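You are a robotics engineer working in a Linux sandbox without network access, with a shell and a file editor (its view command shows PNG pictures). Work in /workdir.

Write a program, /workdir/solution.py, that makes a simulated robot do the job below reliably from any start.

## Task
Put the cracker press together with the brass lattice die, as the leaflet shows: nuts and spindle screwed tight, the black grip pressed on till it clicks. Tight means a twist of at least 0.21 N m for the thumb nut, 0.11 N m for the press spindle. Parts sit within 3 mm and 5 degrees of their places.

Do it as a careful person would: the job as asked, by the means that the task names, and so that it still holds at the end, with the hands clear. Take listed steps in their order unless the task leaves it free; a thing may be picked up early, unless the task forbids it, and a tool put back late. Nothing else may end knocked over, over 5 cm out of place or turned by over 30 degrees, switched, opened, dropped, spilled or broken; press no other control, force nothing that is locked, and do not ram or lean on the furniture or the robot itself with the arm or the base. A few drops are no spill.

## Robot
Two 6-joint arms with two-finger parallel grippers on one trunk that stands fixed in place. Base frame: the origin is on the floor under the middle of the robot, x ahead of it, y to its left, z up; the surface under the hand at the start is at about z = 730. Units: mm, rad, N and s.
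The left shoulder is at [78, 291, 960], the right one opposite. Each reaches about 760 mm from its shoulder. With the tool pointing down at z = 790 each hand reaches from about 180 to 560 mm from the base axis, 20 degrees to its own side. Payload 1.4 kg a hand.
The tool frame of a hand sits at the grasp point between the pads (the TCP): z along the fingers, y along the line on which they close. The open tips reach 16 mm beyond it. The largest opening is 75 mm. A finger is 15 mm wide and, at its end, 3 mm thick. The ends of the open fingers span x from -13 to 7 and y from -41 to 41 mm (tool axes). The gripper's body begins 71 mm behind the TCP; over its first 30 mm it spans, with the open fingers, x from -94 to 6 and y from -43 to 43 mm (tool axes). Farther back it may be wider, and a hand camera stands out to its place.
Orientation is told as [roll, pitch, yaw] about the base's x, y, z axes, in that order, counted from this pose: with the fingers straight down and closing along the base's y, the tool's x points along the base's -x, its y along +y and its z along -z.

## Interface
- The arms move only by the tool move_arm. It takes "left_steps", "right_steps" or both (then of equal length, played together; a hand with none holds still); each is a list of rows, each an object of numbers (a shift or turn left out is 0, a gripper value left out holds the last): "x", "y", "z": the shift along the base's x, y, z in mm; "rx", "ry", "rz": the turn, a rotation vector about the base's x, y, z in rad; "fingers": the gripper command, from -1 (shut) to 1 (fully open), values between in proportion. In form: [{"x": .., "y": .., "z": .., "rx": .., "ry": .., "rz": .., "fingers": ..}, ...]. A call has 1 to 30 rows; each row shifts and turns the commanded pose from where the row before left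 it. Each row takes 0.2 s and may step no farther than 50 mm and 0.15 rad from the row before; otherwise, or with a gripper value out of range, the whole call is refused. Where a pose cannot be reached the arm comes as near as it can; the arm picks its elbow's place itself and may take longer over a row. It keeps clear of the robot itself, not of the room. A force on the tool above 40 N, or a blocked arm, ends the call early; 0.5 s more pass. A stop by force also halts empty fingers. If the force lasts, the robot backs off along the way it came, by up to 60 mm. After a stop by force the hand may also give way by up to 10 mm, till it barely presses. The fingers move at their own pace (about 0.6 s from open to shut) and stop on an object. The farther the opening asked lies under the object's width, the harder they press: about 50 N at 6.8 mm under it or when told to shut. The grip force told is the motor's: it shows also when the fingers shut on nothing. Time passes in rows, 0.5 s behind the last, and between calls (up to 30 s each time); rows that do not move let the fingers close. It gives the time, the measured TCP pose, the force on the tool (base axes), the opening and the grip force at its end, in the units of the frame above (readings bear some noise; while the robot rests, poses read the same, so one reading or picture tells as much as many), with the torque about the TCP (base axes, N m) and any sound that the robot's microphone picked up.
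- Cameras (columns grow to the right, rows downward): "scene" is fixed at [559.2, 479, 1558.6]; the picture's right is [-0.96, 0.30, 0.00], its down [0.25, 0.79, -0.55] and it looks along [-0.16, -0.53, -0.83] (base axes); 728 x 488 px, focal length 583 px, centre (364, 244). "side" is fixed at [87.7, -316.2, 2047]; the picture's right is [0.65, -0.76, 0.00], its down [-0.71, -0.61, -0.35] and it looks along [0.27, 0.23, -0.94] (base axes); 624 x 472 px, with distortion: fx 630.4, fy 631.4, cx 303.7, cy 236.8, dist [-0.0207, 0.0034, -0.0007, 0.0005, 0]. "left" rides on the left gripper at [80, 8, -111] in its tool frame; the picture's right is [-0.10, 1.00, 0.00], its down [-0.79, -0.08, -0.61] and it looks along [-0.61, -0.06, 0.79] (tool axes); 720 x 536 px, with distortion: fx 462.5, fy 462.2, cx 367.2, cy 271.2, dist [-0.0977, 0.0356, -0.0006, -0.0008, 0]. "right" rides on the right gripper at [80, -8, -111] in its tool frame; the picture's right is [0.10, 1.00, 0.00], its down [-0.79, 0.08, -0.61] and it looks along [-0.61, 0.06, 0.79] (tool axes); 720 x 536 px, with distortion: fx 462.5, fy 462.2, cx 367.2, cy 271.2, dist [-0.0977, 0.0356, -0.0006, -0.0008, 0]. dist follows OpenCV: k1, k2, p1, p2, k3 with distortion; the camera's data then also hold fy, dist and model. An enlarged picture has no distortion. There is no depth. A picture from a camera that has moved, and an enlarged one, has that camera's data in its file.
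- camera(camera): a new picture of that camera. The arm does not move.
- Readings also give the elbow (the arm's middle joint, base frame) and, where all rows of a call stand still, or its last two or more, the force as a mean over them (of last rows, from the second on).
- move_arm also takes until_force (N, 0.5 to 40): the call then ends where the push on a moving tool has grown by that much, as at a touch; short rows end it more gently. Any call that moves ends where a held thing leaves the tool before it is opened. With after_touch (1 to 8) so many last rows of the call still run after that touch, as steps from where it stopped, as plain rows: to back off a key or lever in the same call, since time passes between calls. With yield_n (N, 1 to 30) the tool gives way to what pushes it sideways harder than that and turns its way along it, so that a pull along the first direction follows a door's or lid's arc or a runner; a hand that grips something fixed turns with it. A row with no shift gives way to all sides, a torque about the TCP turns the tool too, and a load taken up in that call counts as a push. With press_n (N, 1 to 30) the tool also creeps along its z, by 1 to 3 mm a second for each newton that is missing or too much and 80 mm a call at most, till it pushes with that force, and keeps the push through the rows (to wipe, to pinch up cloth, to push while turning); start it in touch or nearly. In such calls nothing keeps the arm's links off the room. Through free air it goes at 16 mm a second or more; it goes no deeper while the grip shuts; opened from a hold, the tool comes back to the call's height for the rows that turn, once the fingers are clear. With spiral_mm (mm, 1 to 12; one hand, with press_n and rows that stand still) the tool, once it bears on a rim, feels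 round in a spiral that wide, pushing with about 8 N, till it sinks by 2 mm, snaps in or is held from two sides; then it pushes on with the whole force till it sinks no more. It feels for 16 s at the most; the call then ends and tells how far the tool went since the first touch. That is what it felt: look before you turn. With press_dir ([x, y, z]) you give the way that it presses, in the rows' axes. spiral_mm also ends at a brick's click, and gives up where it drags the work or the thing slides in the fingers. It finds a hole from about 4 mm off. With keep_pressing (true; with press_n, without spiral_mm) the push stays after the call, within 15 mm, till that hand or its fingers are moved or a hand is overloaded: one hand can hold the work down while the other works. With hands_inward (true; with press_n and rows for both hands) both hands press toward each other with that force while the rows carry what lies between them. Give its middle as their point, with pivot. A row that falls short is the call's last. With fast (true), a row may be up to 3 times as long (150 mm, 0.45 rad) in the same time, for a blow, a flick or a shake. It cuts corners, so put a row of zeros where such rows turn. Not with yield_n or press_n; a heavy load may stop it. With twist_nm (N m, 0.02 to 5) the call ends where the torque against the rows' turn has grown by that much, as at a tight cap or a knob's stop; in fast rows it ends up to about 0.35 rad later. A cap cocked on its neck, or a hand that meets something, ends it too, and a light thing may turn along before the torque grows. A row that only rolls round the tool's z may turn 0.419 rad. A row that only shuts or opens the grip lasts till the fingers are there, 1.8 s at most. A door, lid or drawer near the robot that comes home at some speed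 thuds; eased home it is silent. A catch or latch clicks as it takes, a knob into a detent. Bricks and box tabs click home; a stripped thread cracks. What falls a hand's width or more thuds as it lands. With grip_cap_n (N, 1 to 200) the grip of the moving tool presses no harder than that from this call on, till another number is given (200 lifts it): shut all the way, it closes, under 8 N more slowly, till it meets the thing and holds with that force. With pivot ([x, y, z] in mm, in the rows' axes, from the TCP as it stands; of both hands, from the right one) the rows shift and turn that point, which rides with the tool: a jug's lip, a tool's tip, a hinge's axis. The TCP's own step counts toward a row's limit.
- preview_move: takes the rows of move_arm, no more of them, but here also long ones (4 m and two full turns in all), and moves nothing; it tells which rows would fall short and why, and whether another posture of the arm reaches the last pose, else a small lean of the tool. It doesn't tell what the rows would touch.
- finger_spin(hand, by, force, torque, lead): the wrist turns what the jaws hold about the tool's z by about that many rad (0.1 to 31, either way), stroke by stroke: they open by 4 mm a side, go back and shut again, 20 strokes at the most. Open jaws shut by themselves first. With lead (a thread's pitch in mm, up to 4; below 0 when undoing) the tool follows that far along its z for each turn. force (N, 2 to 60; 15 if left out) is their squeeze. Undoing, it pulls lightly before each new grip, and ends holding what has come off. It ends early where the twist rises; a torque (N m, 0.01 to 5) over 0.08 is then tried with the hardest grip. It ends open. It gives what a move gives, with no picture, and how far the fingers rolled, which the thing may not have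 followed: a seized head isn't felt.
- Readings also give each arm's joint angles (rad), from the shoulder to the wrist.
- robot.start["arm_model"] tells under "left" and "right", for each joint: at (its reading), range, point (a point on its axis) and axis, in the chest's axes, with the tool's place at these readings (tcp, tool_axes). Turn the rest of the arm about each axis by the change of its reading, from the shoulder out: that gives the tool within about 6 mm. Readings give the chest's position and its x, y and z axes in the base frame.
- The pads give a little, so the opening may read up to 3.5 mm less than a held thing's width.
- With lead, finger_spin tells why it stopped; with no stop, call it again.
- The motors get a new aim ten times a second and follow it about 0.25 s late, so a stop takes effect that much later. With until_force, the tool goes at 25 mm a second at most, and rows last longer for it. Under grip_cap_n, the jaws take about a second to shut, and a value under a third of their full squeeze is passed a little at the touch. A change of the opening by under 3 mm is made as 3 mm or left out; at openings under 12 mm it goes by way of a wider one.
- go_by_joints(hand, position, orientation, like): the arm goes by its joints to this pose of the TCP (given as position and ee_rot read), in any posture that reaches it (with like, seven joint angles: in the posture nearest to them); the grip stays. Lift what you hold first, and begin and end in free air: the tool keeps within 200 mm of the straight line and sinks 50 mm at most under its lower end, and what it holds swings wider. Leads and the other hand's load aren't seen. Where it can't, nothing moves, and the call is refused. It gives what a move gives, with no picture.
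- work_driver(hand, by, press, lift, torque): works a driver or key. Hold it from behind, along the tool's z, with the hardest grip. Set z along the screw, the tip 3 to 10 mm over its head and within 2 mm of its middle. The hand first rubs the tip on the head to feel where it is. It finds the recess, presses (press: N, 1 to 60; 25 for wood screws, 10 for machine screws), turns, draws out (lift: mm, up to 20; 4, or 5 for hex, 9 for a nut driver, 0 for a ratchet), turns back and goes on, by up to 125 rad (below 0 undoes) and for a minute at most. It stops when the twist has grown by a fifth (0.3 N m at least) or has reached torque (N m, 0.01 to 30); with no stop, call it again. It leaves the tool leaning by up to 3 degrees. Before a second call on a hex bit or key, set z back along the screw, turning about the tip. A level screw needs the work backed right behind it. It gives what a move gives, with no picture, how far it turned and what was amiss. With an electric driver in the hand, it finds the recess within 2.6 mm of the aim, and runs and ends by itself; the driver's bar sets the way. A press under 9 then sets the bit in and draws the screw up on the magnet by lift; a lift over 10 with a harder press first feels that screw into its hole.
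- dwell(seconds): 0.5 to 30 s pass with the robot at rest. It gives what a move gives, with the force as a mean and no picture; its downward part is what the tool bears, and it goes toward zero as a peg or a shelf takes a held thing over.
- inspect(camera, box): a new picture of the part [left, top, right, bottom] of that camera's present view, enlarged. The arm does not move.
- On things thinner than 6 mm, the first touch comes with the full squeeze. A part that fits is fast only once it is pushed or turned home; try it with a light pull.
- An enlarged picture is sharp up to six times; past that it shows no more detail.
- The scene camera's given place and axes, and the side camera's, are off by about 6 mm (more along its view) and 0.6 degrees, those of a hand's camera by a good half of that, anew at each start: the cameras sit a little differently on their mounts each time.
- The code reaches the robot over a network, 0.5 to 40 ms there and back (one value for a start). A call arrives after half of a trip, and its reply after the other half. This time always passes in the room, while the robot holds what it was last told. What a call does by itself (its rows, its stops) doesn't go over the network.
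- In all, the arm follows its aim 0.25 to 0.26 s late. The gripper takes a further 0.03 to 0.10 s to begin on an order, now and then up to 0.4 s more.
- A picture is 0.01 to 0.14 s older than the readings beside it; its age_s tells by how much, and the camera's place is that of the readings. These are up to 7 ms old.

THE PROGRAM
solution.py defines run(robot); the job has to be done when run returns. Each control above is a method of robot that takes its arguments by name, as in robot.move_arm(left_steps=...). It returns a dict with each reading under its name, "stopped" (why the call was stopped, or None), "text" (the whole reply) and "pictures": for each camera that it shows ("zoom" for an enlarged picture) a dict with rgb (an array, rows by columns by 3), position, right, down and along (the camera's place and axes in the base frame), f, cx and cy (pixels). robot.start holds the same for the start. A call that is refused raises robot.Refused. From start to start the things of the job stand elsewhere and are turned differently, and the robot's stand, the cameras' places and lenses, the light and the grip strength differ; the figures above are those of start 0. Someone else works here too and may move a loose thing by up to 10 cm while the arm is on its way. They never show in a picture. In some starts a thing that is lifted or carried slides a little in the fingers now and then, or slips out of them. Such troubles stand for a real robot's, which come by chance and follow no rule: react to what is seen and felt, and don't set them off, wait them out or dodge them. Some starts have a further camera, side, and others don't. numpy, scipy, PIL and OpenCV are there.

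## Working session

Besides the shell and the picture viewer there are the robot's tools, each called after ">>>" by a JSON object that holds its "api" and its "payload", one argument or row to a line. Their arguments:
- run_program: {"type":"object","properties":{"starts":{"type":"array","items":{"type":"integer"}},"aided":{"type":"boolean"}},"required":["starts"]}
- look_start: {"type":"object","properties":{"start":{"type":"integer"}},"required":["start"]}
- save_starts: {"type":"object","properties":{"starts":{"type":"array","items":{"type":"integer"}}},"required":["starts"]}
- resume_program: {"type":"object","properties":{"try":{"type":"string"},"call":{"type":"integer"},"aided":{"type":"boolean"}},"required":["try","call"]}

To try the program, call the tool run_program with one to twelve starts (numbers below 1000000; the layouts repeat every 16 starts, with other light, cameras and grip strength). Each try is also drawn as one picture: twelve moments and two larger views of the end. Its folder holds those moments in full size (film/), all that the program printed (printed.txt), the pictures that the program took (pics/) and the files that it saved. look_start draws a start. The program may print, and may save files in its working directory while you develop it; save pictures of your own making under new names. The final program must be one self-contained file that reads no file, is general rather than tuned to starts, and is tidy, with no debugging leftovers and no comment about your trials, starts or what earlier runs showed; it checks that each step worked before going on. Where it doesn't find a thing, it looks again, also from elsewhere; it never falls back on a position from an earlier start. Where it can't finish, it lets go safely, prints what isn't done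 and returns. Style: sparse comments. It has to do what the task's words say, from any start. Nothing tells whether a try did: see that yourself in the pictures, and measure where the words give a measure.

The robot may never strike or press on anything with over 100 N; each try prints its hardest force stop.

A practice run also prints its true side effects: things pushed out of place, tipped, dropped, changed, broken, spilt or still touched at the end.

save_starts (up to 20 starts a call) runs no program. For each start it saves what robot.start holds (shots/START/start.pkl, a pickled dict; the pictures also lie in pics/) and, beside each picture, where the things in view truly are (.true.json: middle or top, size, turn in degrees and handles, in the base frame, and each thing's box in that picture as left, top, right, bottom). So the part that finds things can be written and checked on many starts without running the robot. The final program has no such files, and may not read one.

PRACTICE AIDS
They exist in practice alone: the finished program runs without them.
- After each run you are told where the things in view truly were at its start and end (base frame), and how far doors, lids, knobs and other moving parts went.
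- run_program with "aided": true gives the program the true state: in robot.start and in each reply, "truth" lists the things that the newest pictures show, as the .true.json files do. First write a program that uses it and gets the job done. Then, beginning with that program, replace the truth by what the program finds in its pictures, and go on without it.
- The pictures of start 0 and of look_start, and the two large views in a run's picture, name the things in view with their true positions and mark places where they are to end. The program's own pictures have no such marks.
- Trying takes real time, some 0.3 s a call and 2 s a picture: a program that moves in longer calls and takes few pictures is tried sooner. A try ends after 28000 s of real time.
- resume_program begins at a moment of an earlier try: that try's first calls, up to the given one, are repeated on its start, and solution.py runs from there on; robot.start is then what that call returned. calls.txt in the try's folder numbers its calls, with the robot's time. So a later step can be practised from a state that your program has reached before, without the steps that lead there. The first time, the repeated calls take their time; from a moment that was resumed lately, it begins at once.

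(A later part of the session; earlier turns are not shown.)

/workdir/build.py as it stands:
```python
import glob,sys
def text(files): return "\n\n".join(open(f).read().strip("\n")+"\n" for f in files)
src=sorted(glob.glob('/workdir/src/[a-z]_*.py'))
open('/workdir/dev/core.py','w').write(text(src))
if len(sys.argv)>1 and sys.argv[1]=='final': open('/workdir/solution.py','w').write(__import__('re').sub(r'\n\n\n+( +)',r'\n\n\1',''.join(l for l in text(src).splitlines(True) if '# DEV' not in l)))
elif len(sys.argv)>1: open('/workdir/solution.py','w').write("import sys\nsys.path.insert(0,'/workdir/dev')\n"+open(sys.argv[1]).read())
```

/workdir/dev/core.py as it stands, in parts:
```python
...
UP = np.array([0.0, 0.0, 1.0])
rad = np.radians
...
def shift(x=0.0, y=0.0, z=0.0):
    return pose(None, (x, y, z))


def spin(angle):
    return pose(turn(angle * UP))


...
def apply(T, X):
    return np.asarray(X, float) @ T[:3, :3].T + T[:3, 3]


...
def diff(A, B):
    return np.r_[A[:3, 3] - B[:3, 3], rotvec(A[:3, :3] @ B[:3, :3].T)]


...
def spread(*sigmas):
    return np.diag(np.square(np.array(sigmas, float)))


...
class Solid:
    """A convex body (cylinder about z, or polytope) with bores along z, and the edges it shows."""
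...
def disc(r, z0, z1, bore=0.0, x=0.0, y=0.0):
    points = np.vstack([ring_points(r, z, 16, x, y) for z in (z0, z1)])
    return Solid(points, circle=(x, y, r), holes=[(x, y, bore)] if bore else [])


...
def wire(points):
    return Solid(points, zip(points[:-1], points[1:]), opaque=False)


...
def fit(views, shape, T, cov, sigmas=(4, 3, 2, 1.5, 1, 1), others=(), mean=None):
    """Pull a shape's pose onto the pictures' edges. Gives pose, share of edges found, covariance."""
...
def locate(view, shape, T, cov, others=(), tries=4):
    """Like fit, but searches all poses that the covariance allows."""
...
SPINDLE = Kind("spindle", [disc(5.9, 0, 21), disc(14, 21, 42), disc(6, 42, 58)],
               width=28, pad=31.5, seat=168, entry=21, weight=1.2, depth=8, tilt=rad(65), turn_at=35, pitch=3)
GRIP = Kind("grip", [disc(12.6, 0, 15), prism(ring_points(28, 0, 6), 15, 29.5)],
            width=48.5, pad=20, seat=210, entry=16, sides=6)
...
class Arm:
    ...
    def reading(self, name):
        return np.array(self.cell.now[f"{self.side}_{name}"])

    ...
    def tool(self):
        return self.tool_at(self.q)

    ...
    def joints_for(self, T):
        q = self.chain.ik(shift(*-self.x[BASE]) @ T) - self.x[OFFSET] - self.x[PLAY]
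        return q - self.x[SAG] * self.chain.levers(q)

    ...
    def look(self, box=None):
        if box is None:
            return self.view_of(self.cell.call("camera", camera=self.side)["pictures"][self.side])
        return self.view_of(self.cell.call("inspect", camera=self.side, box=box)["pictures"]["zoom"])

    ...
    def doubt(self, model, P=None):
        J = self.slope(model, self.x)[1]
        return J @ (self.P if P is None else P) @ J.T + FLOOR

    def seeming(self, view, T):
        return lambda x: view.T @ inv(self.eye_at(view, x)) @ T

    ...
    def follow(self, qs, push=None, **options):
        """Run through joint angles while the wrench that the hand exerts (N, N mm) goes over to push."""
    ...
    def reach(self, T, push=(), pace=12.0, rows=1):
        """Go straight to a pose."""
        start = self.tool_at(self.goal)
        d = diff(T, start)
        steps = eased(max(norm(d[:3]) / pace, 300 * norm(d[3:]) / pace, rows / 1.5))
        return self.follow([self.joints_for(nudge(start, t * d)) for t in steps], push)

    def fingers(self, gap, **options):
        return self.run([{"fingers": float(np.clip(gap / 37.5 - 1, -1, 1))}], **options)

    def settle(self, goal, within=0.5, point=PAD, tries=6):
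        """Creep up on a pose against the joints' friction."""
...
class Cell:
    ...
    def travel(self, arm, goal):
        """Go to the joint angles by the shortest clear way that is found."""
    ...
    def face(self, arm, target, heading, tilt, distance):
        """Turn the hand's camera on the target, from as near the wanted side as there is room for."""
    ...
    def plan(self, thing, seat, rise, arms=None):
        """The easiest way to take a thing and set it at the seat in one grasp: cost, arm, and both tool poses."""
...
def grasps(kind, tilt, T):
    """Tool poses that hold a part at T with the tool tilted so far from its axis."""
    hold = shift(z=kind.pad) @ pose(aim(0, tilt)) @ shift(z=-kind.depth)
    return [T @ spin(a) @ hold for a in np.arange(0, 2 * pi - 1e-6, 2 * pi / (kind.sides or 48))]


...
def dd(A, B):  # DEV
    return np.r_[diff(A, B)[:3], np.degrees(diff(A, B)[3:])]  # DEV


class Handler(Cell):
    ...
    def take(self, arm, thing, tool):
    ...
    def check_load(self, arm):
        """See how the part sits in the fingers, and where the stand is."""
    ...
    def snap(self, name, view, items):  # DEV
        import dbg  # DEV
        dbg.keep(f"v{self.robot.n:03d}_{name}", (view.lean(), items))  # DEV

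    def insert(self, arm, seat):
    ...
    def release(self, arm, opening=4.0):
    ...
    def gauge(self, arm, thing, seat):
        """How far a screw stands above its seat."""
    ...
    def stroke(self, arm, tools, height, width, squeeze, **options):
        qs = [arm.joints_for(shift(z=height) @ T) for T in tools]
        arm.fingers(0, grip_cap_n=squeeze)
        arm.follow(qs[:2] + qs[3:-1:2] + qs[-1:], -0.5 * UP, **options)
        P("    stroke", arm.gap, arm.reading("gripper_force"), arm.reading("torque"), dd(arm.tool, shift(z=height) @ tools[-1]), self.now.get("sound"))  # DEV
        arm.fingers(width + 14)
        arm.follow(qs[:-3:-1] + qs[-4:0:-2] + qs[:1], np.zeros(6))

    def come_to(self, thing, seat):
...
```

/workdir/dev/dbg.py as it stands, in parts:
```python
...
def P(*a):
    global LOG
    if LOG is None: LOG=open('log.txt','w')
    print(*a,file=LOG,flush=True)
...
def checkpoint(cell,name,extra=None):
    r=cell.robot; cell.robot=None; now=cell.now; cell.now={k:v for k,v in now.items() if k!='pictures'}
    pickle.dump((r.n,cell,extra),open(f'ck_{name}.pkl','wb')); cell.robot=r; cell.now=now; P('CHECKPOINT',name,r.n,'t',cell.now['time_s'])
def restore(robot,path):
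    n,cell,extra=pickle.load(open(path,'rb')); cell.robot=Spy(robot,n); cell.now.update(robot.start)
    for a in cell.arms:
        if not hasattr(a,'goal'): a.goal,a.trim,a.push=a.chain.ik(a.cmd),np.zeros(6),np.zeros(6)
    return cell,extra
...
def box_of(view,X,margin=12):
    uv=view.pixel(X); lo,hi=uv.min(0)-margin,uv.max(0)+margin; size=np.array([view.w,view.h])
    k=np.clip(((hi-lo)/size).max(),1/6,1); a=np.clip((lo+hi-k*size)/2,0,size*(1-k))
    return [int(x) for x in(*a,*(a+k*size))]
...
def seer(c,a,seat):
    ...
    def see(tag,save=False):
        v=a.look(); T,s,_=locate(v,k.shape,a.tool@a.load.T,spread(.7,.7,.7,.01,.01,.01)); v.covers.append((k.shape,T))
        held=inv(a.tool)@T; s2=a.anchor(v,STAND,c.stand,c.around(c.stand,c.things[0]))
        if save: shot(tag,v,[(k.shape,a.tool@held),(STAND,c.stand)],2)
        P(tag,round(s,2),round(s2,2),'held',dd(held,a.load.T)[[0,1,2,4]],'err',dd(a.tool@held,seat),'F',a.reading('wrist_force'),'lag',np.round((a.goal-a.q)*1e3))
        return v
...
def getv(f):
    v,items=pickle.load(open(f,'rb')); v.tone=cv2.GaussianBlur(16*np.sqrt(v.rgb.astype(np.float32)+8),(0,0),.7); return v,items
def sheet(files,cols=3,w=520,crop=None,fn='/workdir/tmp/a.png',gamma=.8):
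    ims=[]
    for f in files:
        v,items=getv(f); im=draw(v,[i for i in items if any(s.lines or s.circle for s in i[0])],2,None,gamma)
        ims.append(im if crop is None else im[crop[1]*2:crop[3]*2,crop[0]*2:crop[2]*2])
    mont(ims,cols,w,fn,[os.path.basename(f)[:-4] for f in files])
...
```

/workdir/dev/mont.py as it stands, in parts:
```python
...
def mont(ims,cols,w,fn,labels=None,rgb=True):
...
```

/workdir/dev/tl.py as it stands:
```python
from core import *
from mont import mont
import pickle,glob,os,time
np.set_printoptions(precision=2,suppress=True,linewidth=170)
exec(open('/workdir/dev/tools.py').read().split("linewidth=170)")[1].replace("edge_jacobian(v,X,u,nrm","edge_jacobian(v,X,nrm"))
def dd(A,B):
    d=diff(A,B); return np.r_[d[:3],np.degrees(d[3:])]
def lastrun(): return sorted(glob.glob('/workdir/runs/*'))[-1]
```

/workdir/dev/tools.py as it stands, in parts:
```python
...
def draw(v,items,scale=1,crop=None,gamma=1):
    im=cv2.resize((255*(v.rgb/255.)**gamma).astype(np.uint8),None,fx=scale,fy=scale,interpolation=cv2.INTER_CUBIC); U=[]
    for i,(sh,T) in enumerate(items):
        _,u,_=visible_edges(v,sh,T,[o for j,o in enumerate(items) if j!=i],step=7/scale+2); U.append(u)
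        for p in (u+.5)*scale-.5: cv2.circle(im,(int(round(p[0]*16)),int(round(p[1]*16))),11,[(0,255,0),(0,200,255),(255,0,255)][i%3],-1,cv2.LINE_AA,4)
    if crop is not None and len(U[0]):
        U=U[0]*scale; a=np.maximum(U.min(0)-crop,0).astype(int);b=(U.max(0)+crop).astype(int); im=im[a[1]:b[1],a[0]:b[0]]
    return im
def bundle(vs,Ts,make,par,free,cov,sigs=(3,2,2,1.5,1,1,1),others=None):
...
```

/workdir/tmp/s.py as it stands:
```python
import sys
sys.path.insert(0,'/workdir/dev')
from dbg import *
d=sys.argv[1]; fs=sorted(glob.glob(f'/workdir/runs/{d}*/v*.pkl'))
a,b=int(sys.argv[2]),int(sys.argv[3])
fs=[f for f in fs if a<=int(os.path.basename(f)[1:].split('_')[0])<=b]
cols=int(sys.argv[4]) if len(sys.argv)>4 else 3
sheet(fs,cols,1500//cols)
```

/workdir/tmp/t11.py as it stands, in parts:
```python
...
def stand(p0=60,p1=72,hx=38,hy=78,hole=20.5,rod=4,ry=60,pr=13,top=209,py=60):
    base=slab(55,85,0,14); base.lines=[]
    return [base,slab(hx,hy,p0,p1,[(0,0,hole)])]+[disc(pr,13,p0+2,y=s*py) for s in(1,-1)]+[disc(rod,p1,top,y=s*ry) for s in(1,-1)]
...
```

>>> {"api": "resume_program", "payload": {
  "try": "019_start2",
  "call": 187,
  "aided": true
}}

```text
start 2: the program ran to its end; ended at 300 s after 36 calls; force stops 0; side effects: press spindle is still touched; picture: runs/025_start2/film.png
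truly, at the start (base frame, mm): lattice die middle [465.0, 222.0, 759.0], turned 168.0 degrees; sealing ring middle [384.0, 89.0, 746.0], turned 100.0 degrees; press barrel middle [579.0, 178.0, 782.0], turned 55.0 degrees; piston middle [485.0, 111.0, 767.0], turned -19.0 degrees; barrel collar middle [582.0, 267.0, 749.0], turned 6.0 degrees; press yoke middle [355.0, -35.0, 748.0], turned -90.0 degrees; thumb nut middle [367.0, -286.0, 749.0], turned 60.0 degrees; thumb nut middle [605.0, -114.0, 749.0], turned -8.0 degrees; press spindle middle [540.0, -278.0, 756.0], turned -15.0 degrees; hand grip middle [441.0, -156.0, 757.0], turned -12.0 degrees; star die middle [350.0, 215.0, 759.0], turned -90.0 degrees; press stand middle [485.0, -25.0, 847.0], turned -90.0 degrees; orange t-shirt middle [560.0, -478.0, 752.0], its own corners (two of the hem, then the upper outer ends) [[583.0, -529.0, 733.0], [554.0, -474.0, 732.0], [622.0, -446.0, 731.0], [445.0, -522.0, 731.0]], the middle of its top edge [525.0, -433.0, 732.0], 22% lying open; plywood work board middle [570.0, -25.0, 747.0], turned -90.0 degrees; folded teal t-shirt middle [443.0, -777.0, 761.0], turned -89.0 degrees; folded teal t-shirt middle [454.0, -784.0, 740.0], turned -91.0 degrees
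truly, at the end (base frame, mm): lattice die middle [484.0, -24.0, 823.0], turned 171.0 degrees; sealing ring middle [485.0, -24.0, 826.0], turned 134.0 degrees; press barrel middle [484.0, -24.0, 870.0], turned 7.0 degrees; barrel collar middle [485.0, -24.0, 911.0], turned -38.0 degrees; press yoke middle [485.0, -24.0, 925.0], turned -90.0 degrees; thumb nut middle [367.0, -286.0, 749.0], turned 60.0 degrees; thumb nut middle [605.0, -114.0, 749.0], turned -8.0 degrees; press spindle middle [484.0, -24.0, 948.0], turned 154.0 degrees; hand grip middle [441.0, -156.0, 757.0], turned -12.0 degrees; press stand middle [485.0, -25.0, 847.0], turned -90.0 degrees; plywood work board middle [570.0, -25.0, 747.0], turned -90.0 degrees; leaflet middle [734.0, -25.0, 875.0], turned -90.0 degrees; star die middle [350.0, 215.0, 759.0], turned -90.0 degrees
```

```bash
cd /workdir && d=$(ls -d runs/* | tail -1); cat $d/log.txt; python3 tmp/s.py $(basename $d | cut -c1-3) 0 999 4
```

```text
0 0.3745403587818146
1.5707963267948966 0.12202926725149155
3.141592653589793 0.3152538537979126
-1.5707963267948966 0.12554389238357544
[[  -0.     -0.27   -0.96  564.13]
 [  -0.     -0.96    0.27 -284.89]
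 [  -1.      0.      0.    752.93]
 [   0.      0.      0.      1.  ]]
plan spindle right 10.6 45.00000000000001 [[ 0.56 -0.61  0.56]
 [-0.43 -0.79 -0.43]
 [ 0.71  0.   -0.71]]
  seen 0.67 [ 1.09 -0.71 -0.85 -0.01  0.1  -0.61]
  at [ 0.01 -0.07 -0.52  0.03 -0.1   0.07]
  seen 0.74 [ 0.82 -1.24 -0.25 -0.01  0.01  0.2 ]
  at [ 0.09 -0.2   0.53 -0.05 -0.08 -0.5 ]
  gap 27.0 50.8
  lag [ 2.66 -1.17  2.2   0.5  -1.54 -3.01] unit [  0.    -5.79  -4.14 -14.75   2.64   0.13] [ 6.9  2.  -5.1]
  load 0.68 0 [-0.02  0.47  0.01  0.14  0.18  0.14] 27.0
  load 0.52 0.56 [-1.36  0.16  0.37 -0.14  0.49 -0.13] 27.0
hover [-0.68  0.62 44.11  0.07 -1.05 -0.16] {'name': 'press spindle', 'centre': [483.0, -22.0, 984.0], 'size': [28.0, 28.0, 58.0], 'yaw': 155.0, 'tilt': 1, 'foot_top_z': [954.0, 1013.0]} [-0.6 -0.9 -0.8] [0.01 0.   0.02]
  load 0.61 0.52 [-0.55  0.32  0.2  -0.29 -0.08 -0.29] 27.0
near [-0.68 -1.02 24.49 -0.51  0.33 -0.08] {'name': 'press spindle', 'centre': [484.0, -24.0, 965.0], 'size': [28.0, 28.0, 58.0], 'yaw': 155.0, 'tilt': 0, 'foot_top_z': [935.0, 994.0]} [-2.8 -3.6 -1.9] [ 0.03 -0.02  0.04]
  load 0.59 0.53 [-0.34  0.23  0.1  -0.07 -0.15 -0.07] 27.0
on [-1.32 -1.02 20.52 -0.42 -0.43  0.18] {'name': 'press spindle', 'centre': [483.0, -24.0, 960.0], 'size': [28.0, 28.0, 58.0], 'yaw': 155.0, 'tilt': 1, 'foot_top_z': [931.0, 990.0]} [4.7 9.9 3.6] [ 0.03  0.08 -0.04]
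  load 0.48 0.53 [ 0.53 -0.03  0.92  0.06  0.2   0.06] 26.8
circled [-0.19 -0.86  8.11 -0.03  0.49  0.25] {'name': 'press spindle', 'centre': [485.0, -24.0, 948.0], 'size': [28.0, 28.0, 58.0], 'yaw': 154.0, 'tilt': 0, 'foot_top_z': [919.0, 978.0]} [ 0.1 -3.  -3.1] [-0.12 -0.14  0.08]
  load 0.5 0.59 [-0.13  0.16  0.26  0.06  0.16  0.05] 26.8
down [ 0.32 -1.21  7.26 -0.14 -0.54  0.05] {'name': 'press spindle', 'centre': [484.0, -24.0, 948.0], 'size': [28.0, 28.0, 58.0], 'yaw': 154.0, 'tilt': 1, 'foot_top_z': [919.0, 978.0]} [1.4 3.4 5.2] [ 0.04  0.27 -0.01]
  load 0.56 0.55 [-0.15 -0.02  0.12 -0.12 -0.1  -0.11] 26.8
circled [ 0.12 -1.    7.82 -0.29 -0.36  0.07] {'name': 'press spindle', 'centre': [484.0, -24.0, 948.0], 'size': [28.0, 28.0, 58.0], 'yaw': 154.0, 'tilt': 1, 'foot_top_z': [919.0, 978.0]} [-1.8 -6.6 -2.3] [ 0.01 -0.11  0.07]
CHECKPOINT spindle 223 t 299.6
```

View /workdir/tmp/a.png

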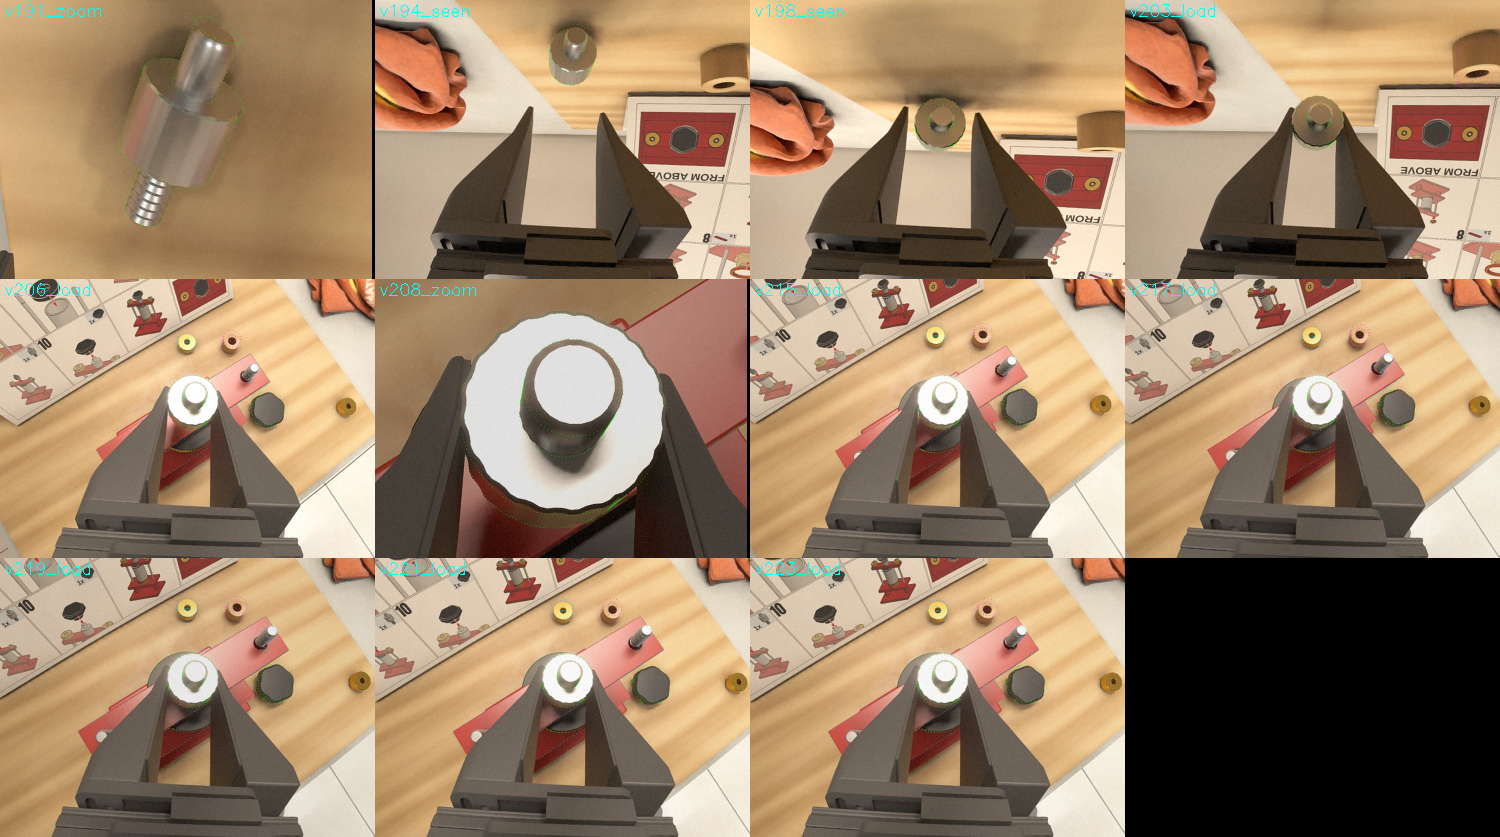

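```bash
cd /workdir && cat > tmp/e1.py <<'E'
from dbg import *
def run(robot):
    c,(seat,side)=restore(robot,'/workdir/runs/025_start2/ck_spindle.pkl'); a=c.arms[side=='right']
    k=SPINDLE
    t=c.release(a,12); seat=c.stand@shift(z=k.seat); t.T=shift(z=9)@seat
    def state(): s=c.robot.truth['press spindle']; return s['centre'],s['yaw'],s['tilt']
    a,tools=c.come_to(t,seat)
    for f in [200]*7+[12]*4+[25]:
        h=c.gauge(a,t,seat); P(f,state())
        c.stroke(a,tools,h,k.width,f)
    h=c.gauge(a,t,seat); P(state())
    v=a.look(); z=a.look(box_of(v,apply(t.T,k.cloud),15)); c.snap('zoom',z,[(k.shape,t.T)])
    checkpoint(c,'spintight',(seat,a.side,tools,c.things.index(t)))
    a.reach(shift(z=35)@a.tool)
    k=GRIP; t=next(t for t in c.things if t.kind is k); seat=c.stand@shift(z=k.seat); a.fingers(75)
    c.face(a,t.middle,0,rad(25),170); v=a.look(); z=a.look(box_of(v,apply(t.T,k.cloud),15)); res=[]
    for yaw in np.arange(6)*pi/18:
        T=t.T@spin(yaw)
        T,s,_=locate(v,k.shape,T,a.doubt(a.seeming(v,T))+spread(3,3,.1,.001,.001,.08)); res.append((s,T)); P(yaw,s,dd(T,t.T))
    t.T=max(res,key=lambda r:r[0])[1]; c.snap('zoom',z,[(k.shape,t.T)])
    k.sides=0
    cost,a,A,B=min((c.plan(t,seat,k.entry+15) for _ in [0]),key=lambda p:p[0]); P('plan',k.name,a.side,round(cost,1),np.degrees(acos(-B[2,2])))
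    k.sides=6
    A=min(grasps(k,acos(-A[2,2]),t.T),key=lambda T:norm(diff(T,A)[3:]))
    seat=B@inv(A)@t.T
    c.take(a,t,A)
    def at(z,x=0.,y=0.,yaw=0.): return shift(x,y,z)@seat@spin(yaw)@inv(a.load.T)
    def see(tag):
        c.check_load(a); s=c.robot.truth['hand grip']; P(tag,dd(a.tool@a.load.T,seat),s['centre'],s['tilt'],a.reading('wrist_force'),c.now.get('sound'))
    c.travel(a,a.joints_for(at(k.entry+20))); see('hover')
    v=a.look(); z=a.look(box_of(v,apply(a.tool@a.load.T,k.cloud),15)); c.snap('zoom',z,[(k.shape,a.tool@a.load.T)])
    a.reach(at(k.entry+5),pace=6); a.settle(at(k.entry+5),.8,tries=5); see('near')
    a.reach(at(k.entry-6),-1.*UP,rows=5); see('on')
    z=k.entry-6
    t=np.arange(1,31)/30; r,an=7*np.minimum(t/.88,(1-t)/.12),8*pi*t
    a.follow([a.joints_for(at(z,x,y)) for x,y in zip(r*np.cos(an),r*np.sin(an))]); see('circled')
    a.reach(at(0),-1.5*UP,pace=4); see('down')
    checkpoint(c,'gripon',(seat,a.side))
    for f in(4,7,10,13,16,19):
        r=a.reach(at(0),-f*UP,rows=3); P({k:v for k,v in c.now.items() if 'sound' in k or 'heard' in k},c.now['text'][-150:]); see(f'push {f}')
E
python3 build.py tmp/e1.py
```

```text
(no output)
```

>>> {"api": "resume_program", "payload": {
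  "try": "025_start2",
  "call": 223,
  "aided": true
}}

```text
start 2: the program ran to its end; ended at 508 s after 120 calls; force stops 0; side effects: press wheel is still touched; picture: runs/026_start2/film.png
truly, at the start (base frame, mm): lattice die middle [465.0, 222.0, 759.0], turned 168.0 degrees; sealing ring middle [384.0, 89.0, 746.0], turned 100.0 degrees; press barrel middle [579.0, 178.0, 782.0], turned 55.0 degrees; piston middle [485.0, 111.0, 767.0], turned -19.0 degrees; barrel collar middle [582.0, 267.0, 749.0], turned 6.0 degrees; press yoke middle [355.0, -35.0, 748.0], turned -90.0 degrees; thumb nut middle [367.0, -286.0, 749.0], turned 60.0 degrees; thumb nut middle [605.0, -114.0, 749.0], turned -8.0 degrees; press spindle middle [540.0, -278.0, 756.0], turned -15.0 degrees; hand grip middle [441.0, -156.0, 757.0], turned -12.0 degrees; star die middle [350.0, 215.0, 759.0], turned -90.0 degrees; press stand middle [485.0, -25.0, 847.0], turned -90.0 degrees; orange t-shirt middle [560.0, -478.0, 752.0], its own corners (two of the hem, then the upper outer ends) [[583.0, -529.0, 733.0], [554.0, -474.0, 732.0], [622.0, -446.0, 731.0], [445.0, -522.0, 731.0]], the middle of its top edge [525.0, -433.0, 732.0], 22% lying open; plywood work board middle [570.0, -25.0, 747.0], turned -90.0 degrees; folded teal t-shirt middle [443.0, -777.0, 761.0], turned -89.0 degrees; folded teal t-shirt middle [454.0, -784.0, 740.0], turned -91.0 degrees
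truly, at the end (base frame, mm): lattice die middle [485.0, -24.0, 823.0], turned 171.0 degrees; sealing ring middle [485.0, -24.0, 826.0], turned 133.0 degrees; press barrel middle [484.0, -24.0, 870.0], turned 6.0 degrees; barrel collar middle [485.0, -24.0, 911.0], turned -39.0 degrees; press yoke middle [484.0, -25.0, 925.0], turned -90.0 degrees; thumb nut middle [367.0, -286.0, 749.0], turned 60.0 degrees; thumb nut middle [605.0, -114.0, 749.0], turned -8.0 degrees; press spindle middle [484.0, -25.0, 941.0], turned 55.0 degrees; hand grip middle [483.0, -25.0, 971.0], turned 8.0 degrees; press stand middle [485.0, -25.0, 847.0], turned -90.0 degrees; plywood work board middle [570.0, -25.0, 747.0], turned -90.0 degrees; leaflet middle [734.0, -25.0, 875.0], turned -90.0 degrees; star die middle [350.0, 215.0, 759.0], turned -90.0 degrees
```

```bash
cd /workdir && d=$(ls -d runs/* | tail -1); cat $d/log.txt
```

```text
sweep right 33 57.00000000000001
  gauge 0.54 0.61 [-0.34  0.21  9.96] 313.5
  gauge 0.44 0.51 [ 0.44  0.11 10.04] 315.1
200 ([485.0, -24.0, 948.0], 154.0, 0)
    stroke 27.0 50.8 [0.11 0.02 0.08] [ 1.07 -1.95 -1.33  0.51  0.04 -0.39] None
  gauge 0.44 0.52 [0.5  0.16 9.45] 326.1
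200 ([485.0, -25.0, 948.0], 26.0, 0)
    stroke 26.8 51.1 [0.11 0.13 0.1 ] [-1.24 -0.53  3.38  0.32 -0.12  0.05] None
  gauge 0.43 0.55 [0.43 0.14 8.46] 337.6
200 ([485.0, -25.0, 947.0], -102.0, 0)
    stroke 26.8 51.1 [0.13 0.07 0.12] [-0.38 -1.03  3.54  0.67 -0.12 -0.17] None
  gauge 0.54 0.53 [ 0.55  0.38 10.08] 348.3
200 ([485.0, -25.0, 946.0], 129.0, 0)
    stroke 26.8 51.0 [0.09 0.03 0.06] [-0.42 -0.59  0.89  0.38  0.2   0.38] None
  gauge 0.43 0.47 [0.67 0.1  7.85] 359.4
200 ([485.0, -25.0, 946.0], 1.0, 0)
    stroke 26.8 51.3 [0.11 0.04 0.06] [-0.4  -0.69  2.44  0.33 -0.   -0.15] None
  gauge 0.56 0.54 [0.5  0.39 8.85] 370.9
200 ([485.0, -25.0, 945.0], -127.0, 0)
    stroke 26.8 50.8 [0.14 0.02 0.  ] [-0.36 -0.48  0.76  0.46 -0.    0.17] None
  gauge 0.54 0.58 [0.63 0.4  8.36] 381.4
200 ([485.0, -25.0, 945.0], 105.0, 0)
    stroke 26.8 51.2 [0.06 0.09 0.1 ] [-0.33 -0.4  -0.77  0.14  0.15  0.05] None
  gauge 0.47 0.56 [0.09 0.13 6.19] 392.2
12 ([485.0, -25.0, 944.0], -24.0, 0)
    stroke 27.4 12.7 [-0.04  0.    0.1 ] [ 0.09 -1.36  3.02  0.08 -0.27 -0.03] None
  gauge 0.54 0.57 [0.72 0.44 7.06] 404.1
12 ([484.0, -25.0, 943.0], -152.0, 0)
    stroke 27.4 13.5 [0.11 0.04 0.06] [-0.74 -1.   -1.47  0.07  0.33  0.15] None
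  gauge 0.43 0.52 [ 0.05 -0.05  4.83] 416.8
12 ([485.0, -25.0, 943.0], 80.0, 0)
    stroke 27.4 13.1 [0.04 0.03 0.07] [-0.41 -1.47  1.87  0.25 -0.1   0.05] None
  gauge 0.45 0.57 [0.24 0.16 4.2 ] 429.4
12 ([485.0, -25.0, 942.0], -48.0, 0)
    stroke 27.4 12.5 [ 0.06 -0.04  0.11] [-0.31 -1.17  4.04  0.01  0.03  0.08] None
  gauge 0.49 0.56 [0.08 0.06 3.18] 441.4
25 ([485.0, -25.0, 942.0], -176.0, 0)
    stroke 27.2 25.0 [0.06 0.11 0.08] [-1.01 -0.97  5.    0.41 -0.05  0.18] None
  gauge 0.52 0.44 [-0.09  0.08  3.17] 452.4
([485.0, -25.0, 941.0], 56.0, 0)
CHECKPOINT spintight 294 t 452.4
0.0 0.27338045835494995 [-2.87 -1.66 -0.93 -0.09  0.19 -2.49]
0.17453292519943295 0.2694976329803467 [-3.42 -1.59 -1.06 -0.07  0.24 13.02]
0.3490658503988659 0.34484758973121643 [-2.58 -0.28 -0.29 -0.01  0.08 21.61]
0.5235987755982988 0.36599746346473694 [-4.89  0.07 -1.07 -0.02  0.26 30.65]
0.6981317007977318 0.2789137661457062 [-2.01  0.01 -0.71  0.01  0.16 40.6 ]
0.8726646259971648 0.29513853788375854 [-3.62 -0.15 -0.61  0.02  0.17 49.05]
plan grip right 0.6 35.0
  seen 0.45 [ 2.4  -0.64  0.92  0.02 -0.18  0.59]
  at [-0.55 -1.72 -0.   -0.57  0.22  0.03]
  seen 0.36 [-0.03  0.17 -0.74 -0.01  0.1  -0.66]
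  at [-1.61 -0.12 -1.05 -0.22  0.35  0.29]
  gap 52.9 50.7
  lag [ -1.85   3.58  -4.71 -11.32  -2.05   1.23] unit [  0.    -4.79  -3.72 -11.4    0.31   0.02] [ 0.3 -0.8 -2.5]
  load 0.56 0 [-0.34  0.58  0.13  0.32 -0.88  0.09] 52.9
  load 0.5 0.65 [-0.39  0.31  0.28 -0.   -0.2   0.12] 52.9
hover [-4.94  3.21 38.62 -1.25 -1.21  2.08] [481.0, -21.0, 1003.0] 2 [4.  3.5 2.8] None
  load 0.49 0.62 [ 0.65 -0.13  0.26  0.16 -0.19  0.11] 52.9
near [-1.01  0.29 20.4  -0.03 -0.06  0.15] [486.0, -24.0, 986.0] 1 [8.4 5.9 3.6] None
  load 0.48 0.65 [ 1.54 -0.39  0.32 -0.24 -0.26  0.05] 52.9
on [-2.81 -1.61  4.99 -0.26  0.21  0.29] [485.0, -24.0, 972.0] 2 [3.2 1.2 2. ] None
  load 0.48 0.7 [-1.94  0.29 -0.94  0.23  0.04  0.18] 52.9
circled [-2.68 -1.37  9.88 -2.48 -0.82  1.2 ] [484.0, -25.0, 975.0] 3 [-5.3 -5.1 -3.3] None
  load 0.46 0.64 [ 0.13  0.3   0.15 -0.06  0.44  0.02] 52.9
down [-1.64 -0.21  7.35 -2.08 -1.59  1.58] [485.0, -24.0, 973.0] 3 [3.9 3.6 5.5] None
CHECKPOINT gripon 331 t 499.1
{} a turn about the tool's z of: [2.094, -1.92]
chest position: [-0.1, 0.0, 959.9]
chest axes: [[1.0, 0.0, 0.0001], [0.0, 1.0, 0.0], [-0.0001, 0.0, 1.0]]
  load 0.5 0.54 [ 0.04 -0.26  0.28 -0.15  0.3   0.01] 52.9
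push 4 [-1.48 -0.13  6.04 -1.38 -1.32  1.39] [485.0, -24.0, 972.0] 2 [-8.1 -5.   0.6] None
{} a turn about the tool's z of: [2.094, -1.92]
chest position: [-0.2, 0.0, 959.9]
chest axes: [[1.0, 0.0, 0.0002], [0.0, 1.0, 0.0], [-0.0002, 0.0, 1.0]]
  load 0.51 0.68 [-0.42 -0.02  0.15  0.27  0.11  0.05] 52.9
push 7 [-1.41 -0.22  6.1  -1.66 -1.25  1.21] [485.0, -24.0, 972.0] 2 [1.6 0.1 8.8] None
{} a turn about the tool's z of: [2.094, -1.92]
chest position: [-0.2, 0.0, 959.9]
chest axes: [[1.0, 0.0, 0.0002], [0.0, 1.0, 0.0], [-0.0002, 0.0, 1.0]]
  load 0.49 0.63 [0.29 0.   0.8  0.06 0.27 0.02] 52.9
push 10 [-0.62 -0.01  4.24 -1.43 -1.17  1.11] [484.0, -24.0, 972.0] 2 [-2.6 -1.5  9.3] None
{} a turn about the tool's z of: [2.269, -1.92]
chest position: [-0.3, 0.0, 959.9]
chest axes: [[1.0, 0.0, 0.0002], [0.0, 1.0, 0.0], [-0.0002, 0.0, 1.0]]
  load 0.55 0.64 [-0.48 -0.56  1.41  0.37  1.06 -0.05] 52.9
push 13 [ 0.28  0.06  3.86 -2.29 -0.91  1.17] [484.0, -25.0, 971.0] 2 [-2.2 -0.9 11.4] None
{'heard': 'snap'}  the tool's z of: [2.269, -1.92]
chest position: [-0.3, 0.0, 959.9]
chest axes: [[1.0, 0.0, 0.0002], [0.0, 1.0, 0.0], [-0.0002, 0.0, 1.0]]
heard: snap
  load 0.63 0.64 [-0.13 -0.14  0.16 -0.04  0.29  0.14] 52.9
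push 16 [-0.5   0.03  3.35 -1.46 -1.38  0.86] [483.0, -25.0, 971.0] 2 [-0.5  0.1 14.5] None
{'heard': 'snap'} a turn about the tool's z of: [2.269, -1.92]
chest position: [-0.3, 0.0, 959.9]
chest axes: [[1.0, 0.0, 0.0003], [0.0, 1.0, 0.0], [-0.0003, 0.0, 1.0]]
  load 0.62 0.62 [-0.07 -0.04  0.07 -0.1   0.08 -0.05] 52.9
push 19 [-0.46  0.02  2.92 -1.28 -1.36  1.41] [483.0, -25.0, 971.0] 2 [ 3.4  3.5 19.4] None
```

```bash
cd /workdir && python3 - <<'E'
import sys
sys.path.insert(0,'dev')
from dbg import *
fs=sorted(glob.glob('runs/026_start2/v*.pkl'))
print([os.path.basename(f)[1:-4] for f in fs])
z=[f for f in fs if 'zoom' in f]
sheet(z+[f for f in fs if 'seen' in f]+[fs[3]],3,500,gamma=.6)
E
```

```text
['230_gauge', '232_gauge', '237_gauge', '242_gauge', '247_gauge', '252_gauge', '257_gauge', '262_gauge', '267_gauge', '272_gauge', '277_gauge', '282_gauge', '287_gauge', '292_gauge', '294_zoom', '300_zoom', '303_seen', '309_seen', '316_load', '318_load', '320_zoom', '325_load', '327_load', '329_load', '331_load', '333_load', '335_load', '337_load', '339_load', '341_load', '343_load']
```

View /workdir/tmp/a.png

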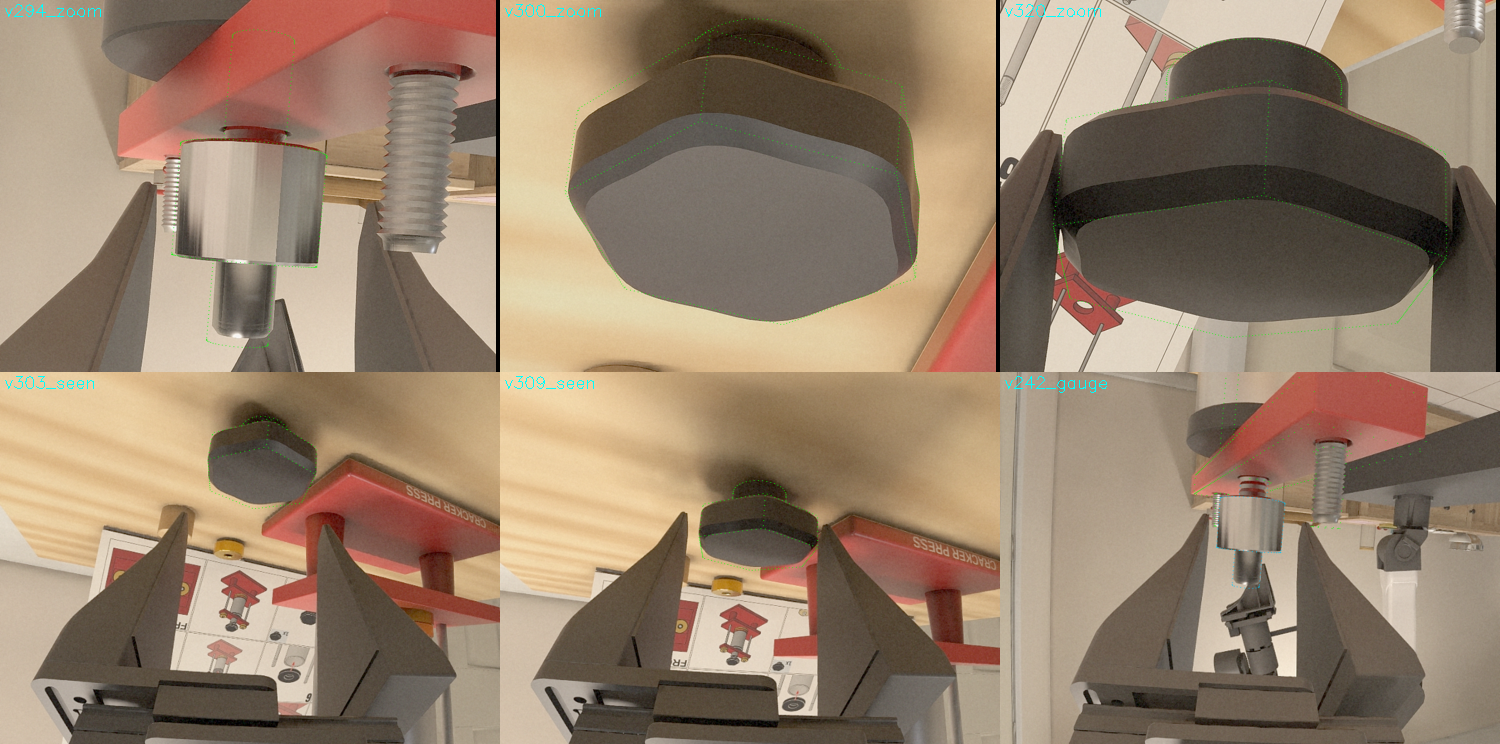

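```bash
cd /workdir && python3 - <<'E'
import sys
sys.path.insert(0,'dev')
from dbg import *
import json
for f in sorted(glob.glob('shots/2/pics/*scene.true.json')):
    j=json.load(open(f)); j=j if isinstance(j,list) else j.get('things',j)
    for t in j: print(t['name'],t.get('size'),t.get('foot_top_z'))
fs=[f'runs/026_start2/v{n}.pkl' for n in('300_zoom','320_zoom','303_seen','309_seen','316_load','318_load','325_load')]
vs,Ts=[],[]
for f in fs:
    v,it=getv(f); vs.append(v); Ts.append(it[0][1])
def lobes(r,a,z):
    t=np.arange(49)*2*pi/48; R=r*(1+a*np.cos(6*t)); return np.c_[R*np.cos(t),R*np.sin(t),np.full(49,z)]
def make(rs,r,a,z1,z2,rt,zt,zs):
    body=Solid(np.vstack([lobes(r*(1-a),0,z1),lobes(r*(1-a),0,z2),lobes(rt*(1-a),0,zt)]))
    return [disc(rs,0,zs),body,wire(lobes(r,a,z1)),wire(lobes(r,a,z2)),wire(lobes(rt,a,zt))]
par=dict(rs=12.6,r=27,a=.04,z1=17,z2=27,rt=24.3,zt=30,zs=16)
cov=spread(2,2,2,.01,.01,.1)
Ts=[fit([v],make(**par),T,cov,(14,10,7,5,3))[0] if i<2 else locate(v,make(**par),T,cov)[0] for i,(v,T) in enumerate(zip(vs,Ts))]
par,Ts,res=bundle(vs,Ts,make,par,['rs','r','a','z1','z2','rt'],cov,sigs=(6,4,3,2,2,1.5,1.5))
print(par,res)
mont([draw(v,[(make(**par),T)],2,40,.6) for v,T in zip(vs,Ts)],4,380,'tmp/a.png',list('abcdefg'))
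E
```

```text
lattice die [58.0, 58.0, 34.0] [742.0, 776.0]
sealing ring [58.0, 58.0, 8.0] [742.0, 750.0]
press barrel [54.0, 54.0, 80.0] [742.0, 822.0]
piston [44.0, 44.0, 50.0] [742.0, 792.0]
barrel collar [58.0, 58.0, 15.0] [742.0, 757.0]
press yoke [152.0, 30.0, 12.0] [742.0, 754.0]
thumb nut [30.0, 29.0, 14.0] [742.0, 756.0]
thumb nut [30.0, 29.0, 14.0] [742.0, 756.0]
press spindle [28.0, 28.0, 58.0] [742.0, 770.0]
hand grip [54.0, 54.0, 30.0] [742.0, 771.0]
star die [58.0, 58.0, 34.0] [742.0, 776.0]
press stand [170.0, 110.0, 210.0] [742.0, 951.0]
orange t-shirt None None
plywood work board [610.0, 550.0, 34.0] [730.0, 764.0]
folded teal t-shirt [189.0, 229.0, 21.0] [751.0, 772.0]
folded teal t-shirt [189.0, 229.0, 21.0] [728.0, 752.0]
{'rs': 12.99, 'r': 27.76, 'a': 0.04, 'z1': 17.05, 'z2': 26.9, 'rt': 24.81, 'zt': 30.0, 'zs': 16.0} [0.7  0.42 0.66 0.69 0.76 0.83 0.83]
```

View /workdir/tmp/a.png

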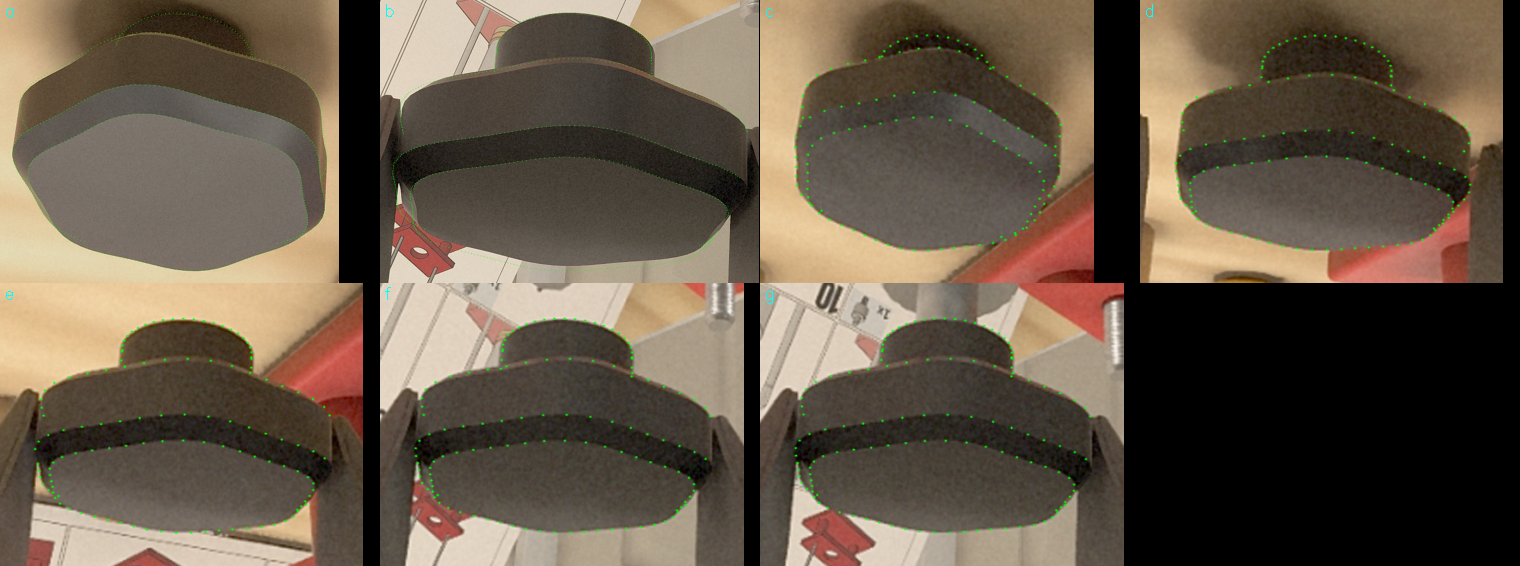

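```bash
cd /workdir && python3 - <<'E'
import sys
sys.path.insert(0,'dev')
from dbg import *
ims=[];names=[]
for s in range(16):
    st=pickle.load(open(f'shots/{s}/start.pkl','rb')); p=st['pictures']
    ims.append(p['scene']['rgb']); names.append(f"{s} {'side' if 'side' in p else ''}")
    print(s,np.round(p['scene']['position']),p['scene']['f'],np.round(p['side']['position']) if 'side' in p else '',st['left_position'],st['right_position'])
mont(ims,4,400,'tmp/a.png',names)
E
grep -n "def coarse" -A28 dev/vis.py
```

```text
0 [ 559.  479. 1559.] 583.1 [  88. -316. 2047.] [289.4, 168.1, 985.8] [308.0, -128.6, 985.3]
1 [ 437.  712. 1574.] 670.4 [  62. 1272. 1194.] [235.5, 491.2, 1012.7] [317.0, -105.9, 984.7]
2 [ 695.  368. 1680.] 475.0 [ 198. -363. 1797.] [304.6, 137.7, 1018.8] [268.2, -460.2, 985.4]
3 [ 744. -415. 1652.] 670.4 [  50. -423. 2078.] [275.9, 188.8, 1020.5] [278.2, -439.7, 983.7]
4 [ 828.  317. 1568.] 542.5 [ 239. -184. 1764.] [310.5, 120.7, 985.2] [307.0, -128.4, 984.9]
5 [ 583. -631. 1563.] 638.7 [  61.  -10. 1806.] [266.5, 454.4, 983.1] [256.2, -470.7, 983.9]
6 [ 186.  541. 1686.] 666.8 [  20.   51. 2163.] [244.4, 482.9, 984.2] [276.1, -441.1, 982.7]
7 [ 265. -740. 1408.] 521.6 [ 170. -108. 1800.] [274.8, 449.4, 987.7] [294.2, -158.3, 985.3]
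8 [ 860.  589. 1446.] 579.8 [ 191.  350. 1748.] [260.9, 467.8, 984.5] [297.7, -151.4, 1028.7]
9 [ 748.  592. 1357.] 538.8 [ 234. -325. 1720.] [315.0, 109.1, 985.6] [335.9, -208.0, 985.0]
10 [ 638. -492. 1659.] 618.5 [ 186.  108. 1806.] [298.0, 152.1, 985.2] [313.8, -113.3, 985.0]
11 [ 430.  711. 1534.] 670.4 [ 205.  109. 1839.] [250.6, 475.2, 983.7] [272.7, -450.7, 983.2]
12 [ 148. -649. 1643.] 514.5 [ 690. -470. 2120.] [315.4, 113.3, 984.8] [292.5, -161.4, 985.0]
13 [ 186. -795. 1391.] 670.4 [ 644. -310. 1718.] [267.1, 59.9, 985.9] [333.0, -211.6, 985.1]
14 [ 653. 1021. 1682.] 670.4 [  76. -181. 2126.] [264.2, 457.3, 983.2] [304.6, -136.7, 985.2]
15 [ 824. -606. 1448.] 645.3 [  46. -439. 2059.] [256.4, 93.3, 1028.2] [263.2, -459.9, 1023.2]
127:def coarse(v,shape,T,reach,mask=None,rolls=(-.1,-.05,0,.05,.1),zooms=(-.05,0,.05)):
128-    k=2; m=red(v)*2-1
129-    if mask is not None: m*=1-mask
130-    R=int(reach/k); m=cv2.resize(m,(v.w//k,v.h//k),interpolation=cv2.INTER_AREA); m=cv2.copyMakeBorder(m,R,R,R,R,cv2.BORDER_CONSTANT,value=0)
131-    eye=v.T[:3,3]; d=T[:3,3]-eye; best=(-1e9,)
132-    for a in rolls:
133-        for z in zooms:
134-            T1=nudge(T,np.r_[d*z,a*d/np.linalg.norm(d)]); t=paint(v,shape,T1,k).astype(np.float32)
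135-            c=cv2.matchTemplate(m,t,cv2.TM_CCORR); _,s,_,at=cv2.minMaxLoc(c)
136-            if s>best[0]: best=(s,T1,(np.array(at)-R)*k,s/max(t.sum(),1))
137-    _,T1,sh,q=best; u=v.px(T1[:3,3]); a,b=v.ray([u,u+sh]); w=np.cross(a,b); w=rv(w/(np.linalg.norm(w)+1e-12)*np.arctan2(np.linalg.norm(w),a@b))
138-    return pose(w@T1[:3,:3],eye+w@(T1[:3,3]-eye)),q
139-def bundle(vs,Ts,make,par,free,masks=None,sigs=(3,2,2,1.5,1,1,1),priors=None,others=None):
140-    par=dict(par); T0=list(Ts); Ts=list(Ts)
141-    for sig in sigs:
142-        sh=make(**par); n=len(free); H=np.eye(n)*.01; g=np.zeros(n); keep=[]; res=[]
143-        for i,(v,T) in enumerate(zip(vs,Ts)):
144-            P,u,nrm,ok,cnt=samples(v,sh,T,others[i] if others else (),masks[i] if masks else None)
145-            off,w0=match(v,u,nrm,sig); A=jac(v,ap(T,P),nrm,T[:3,3]); eye=ap(inv(T),v.T[:3,3])
146-            B=np.stack([((v.px(ap(T,outline(make(**{**par,k:par[k]+.02}),eye,1,cnt)[0][ok]))-u)*nrm).sum(1)/.02 for k in free],1)
147-            w=w0/(1+(off/(.8*sig))**2)**2; res.append(np.mean(w0*(np.abs(off)<.7)))
148-            Pi=np.eye(6)*1e-4 if priors is None else priors[i]
149-            Ha=inv((A*w[:,None]).T@A+Pi); C=(A*w[:,None]).T@B; ga=A.T@(w*off)-Pi@diff(T,T0[i])
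150-            H+=(B*w[:,None]).T@B-C.T@Ha@C; g+=B.T@(w*off)-C.T@Ha@ga; keep.append((Ha,C,ga))
151-        d=np.linalg.solve(H,g)
152-        for k,x in zip(free,d): par[k]+=x
153-        Ts=[nudge(T,Ha@(ga-C@d)) for T,(Ha,C,ga) in zip(Ts,keep)]
154-    return par,Ts,res,np.sqrt(np.diag(inv(H)))*.5
```

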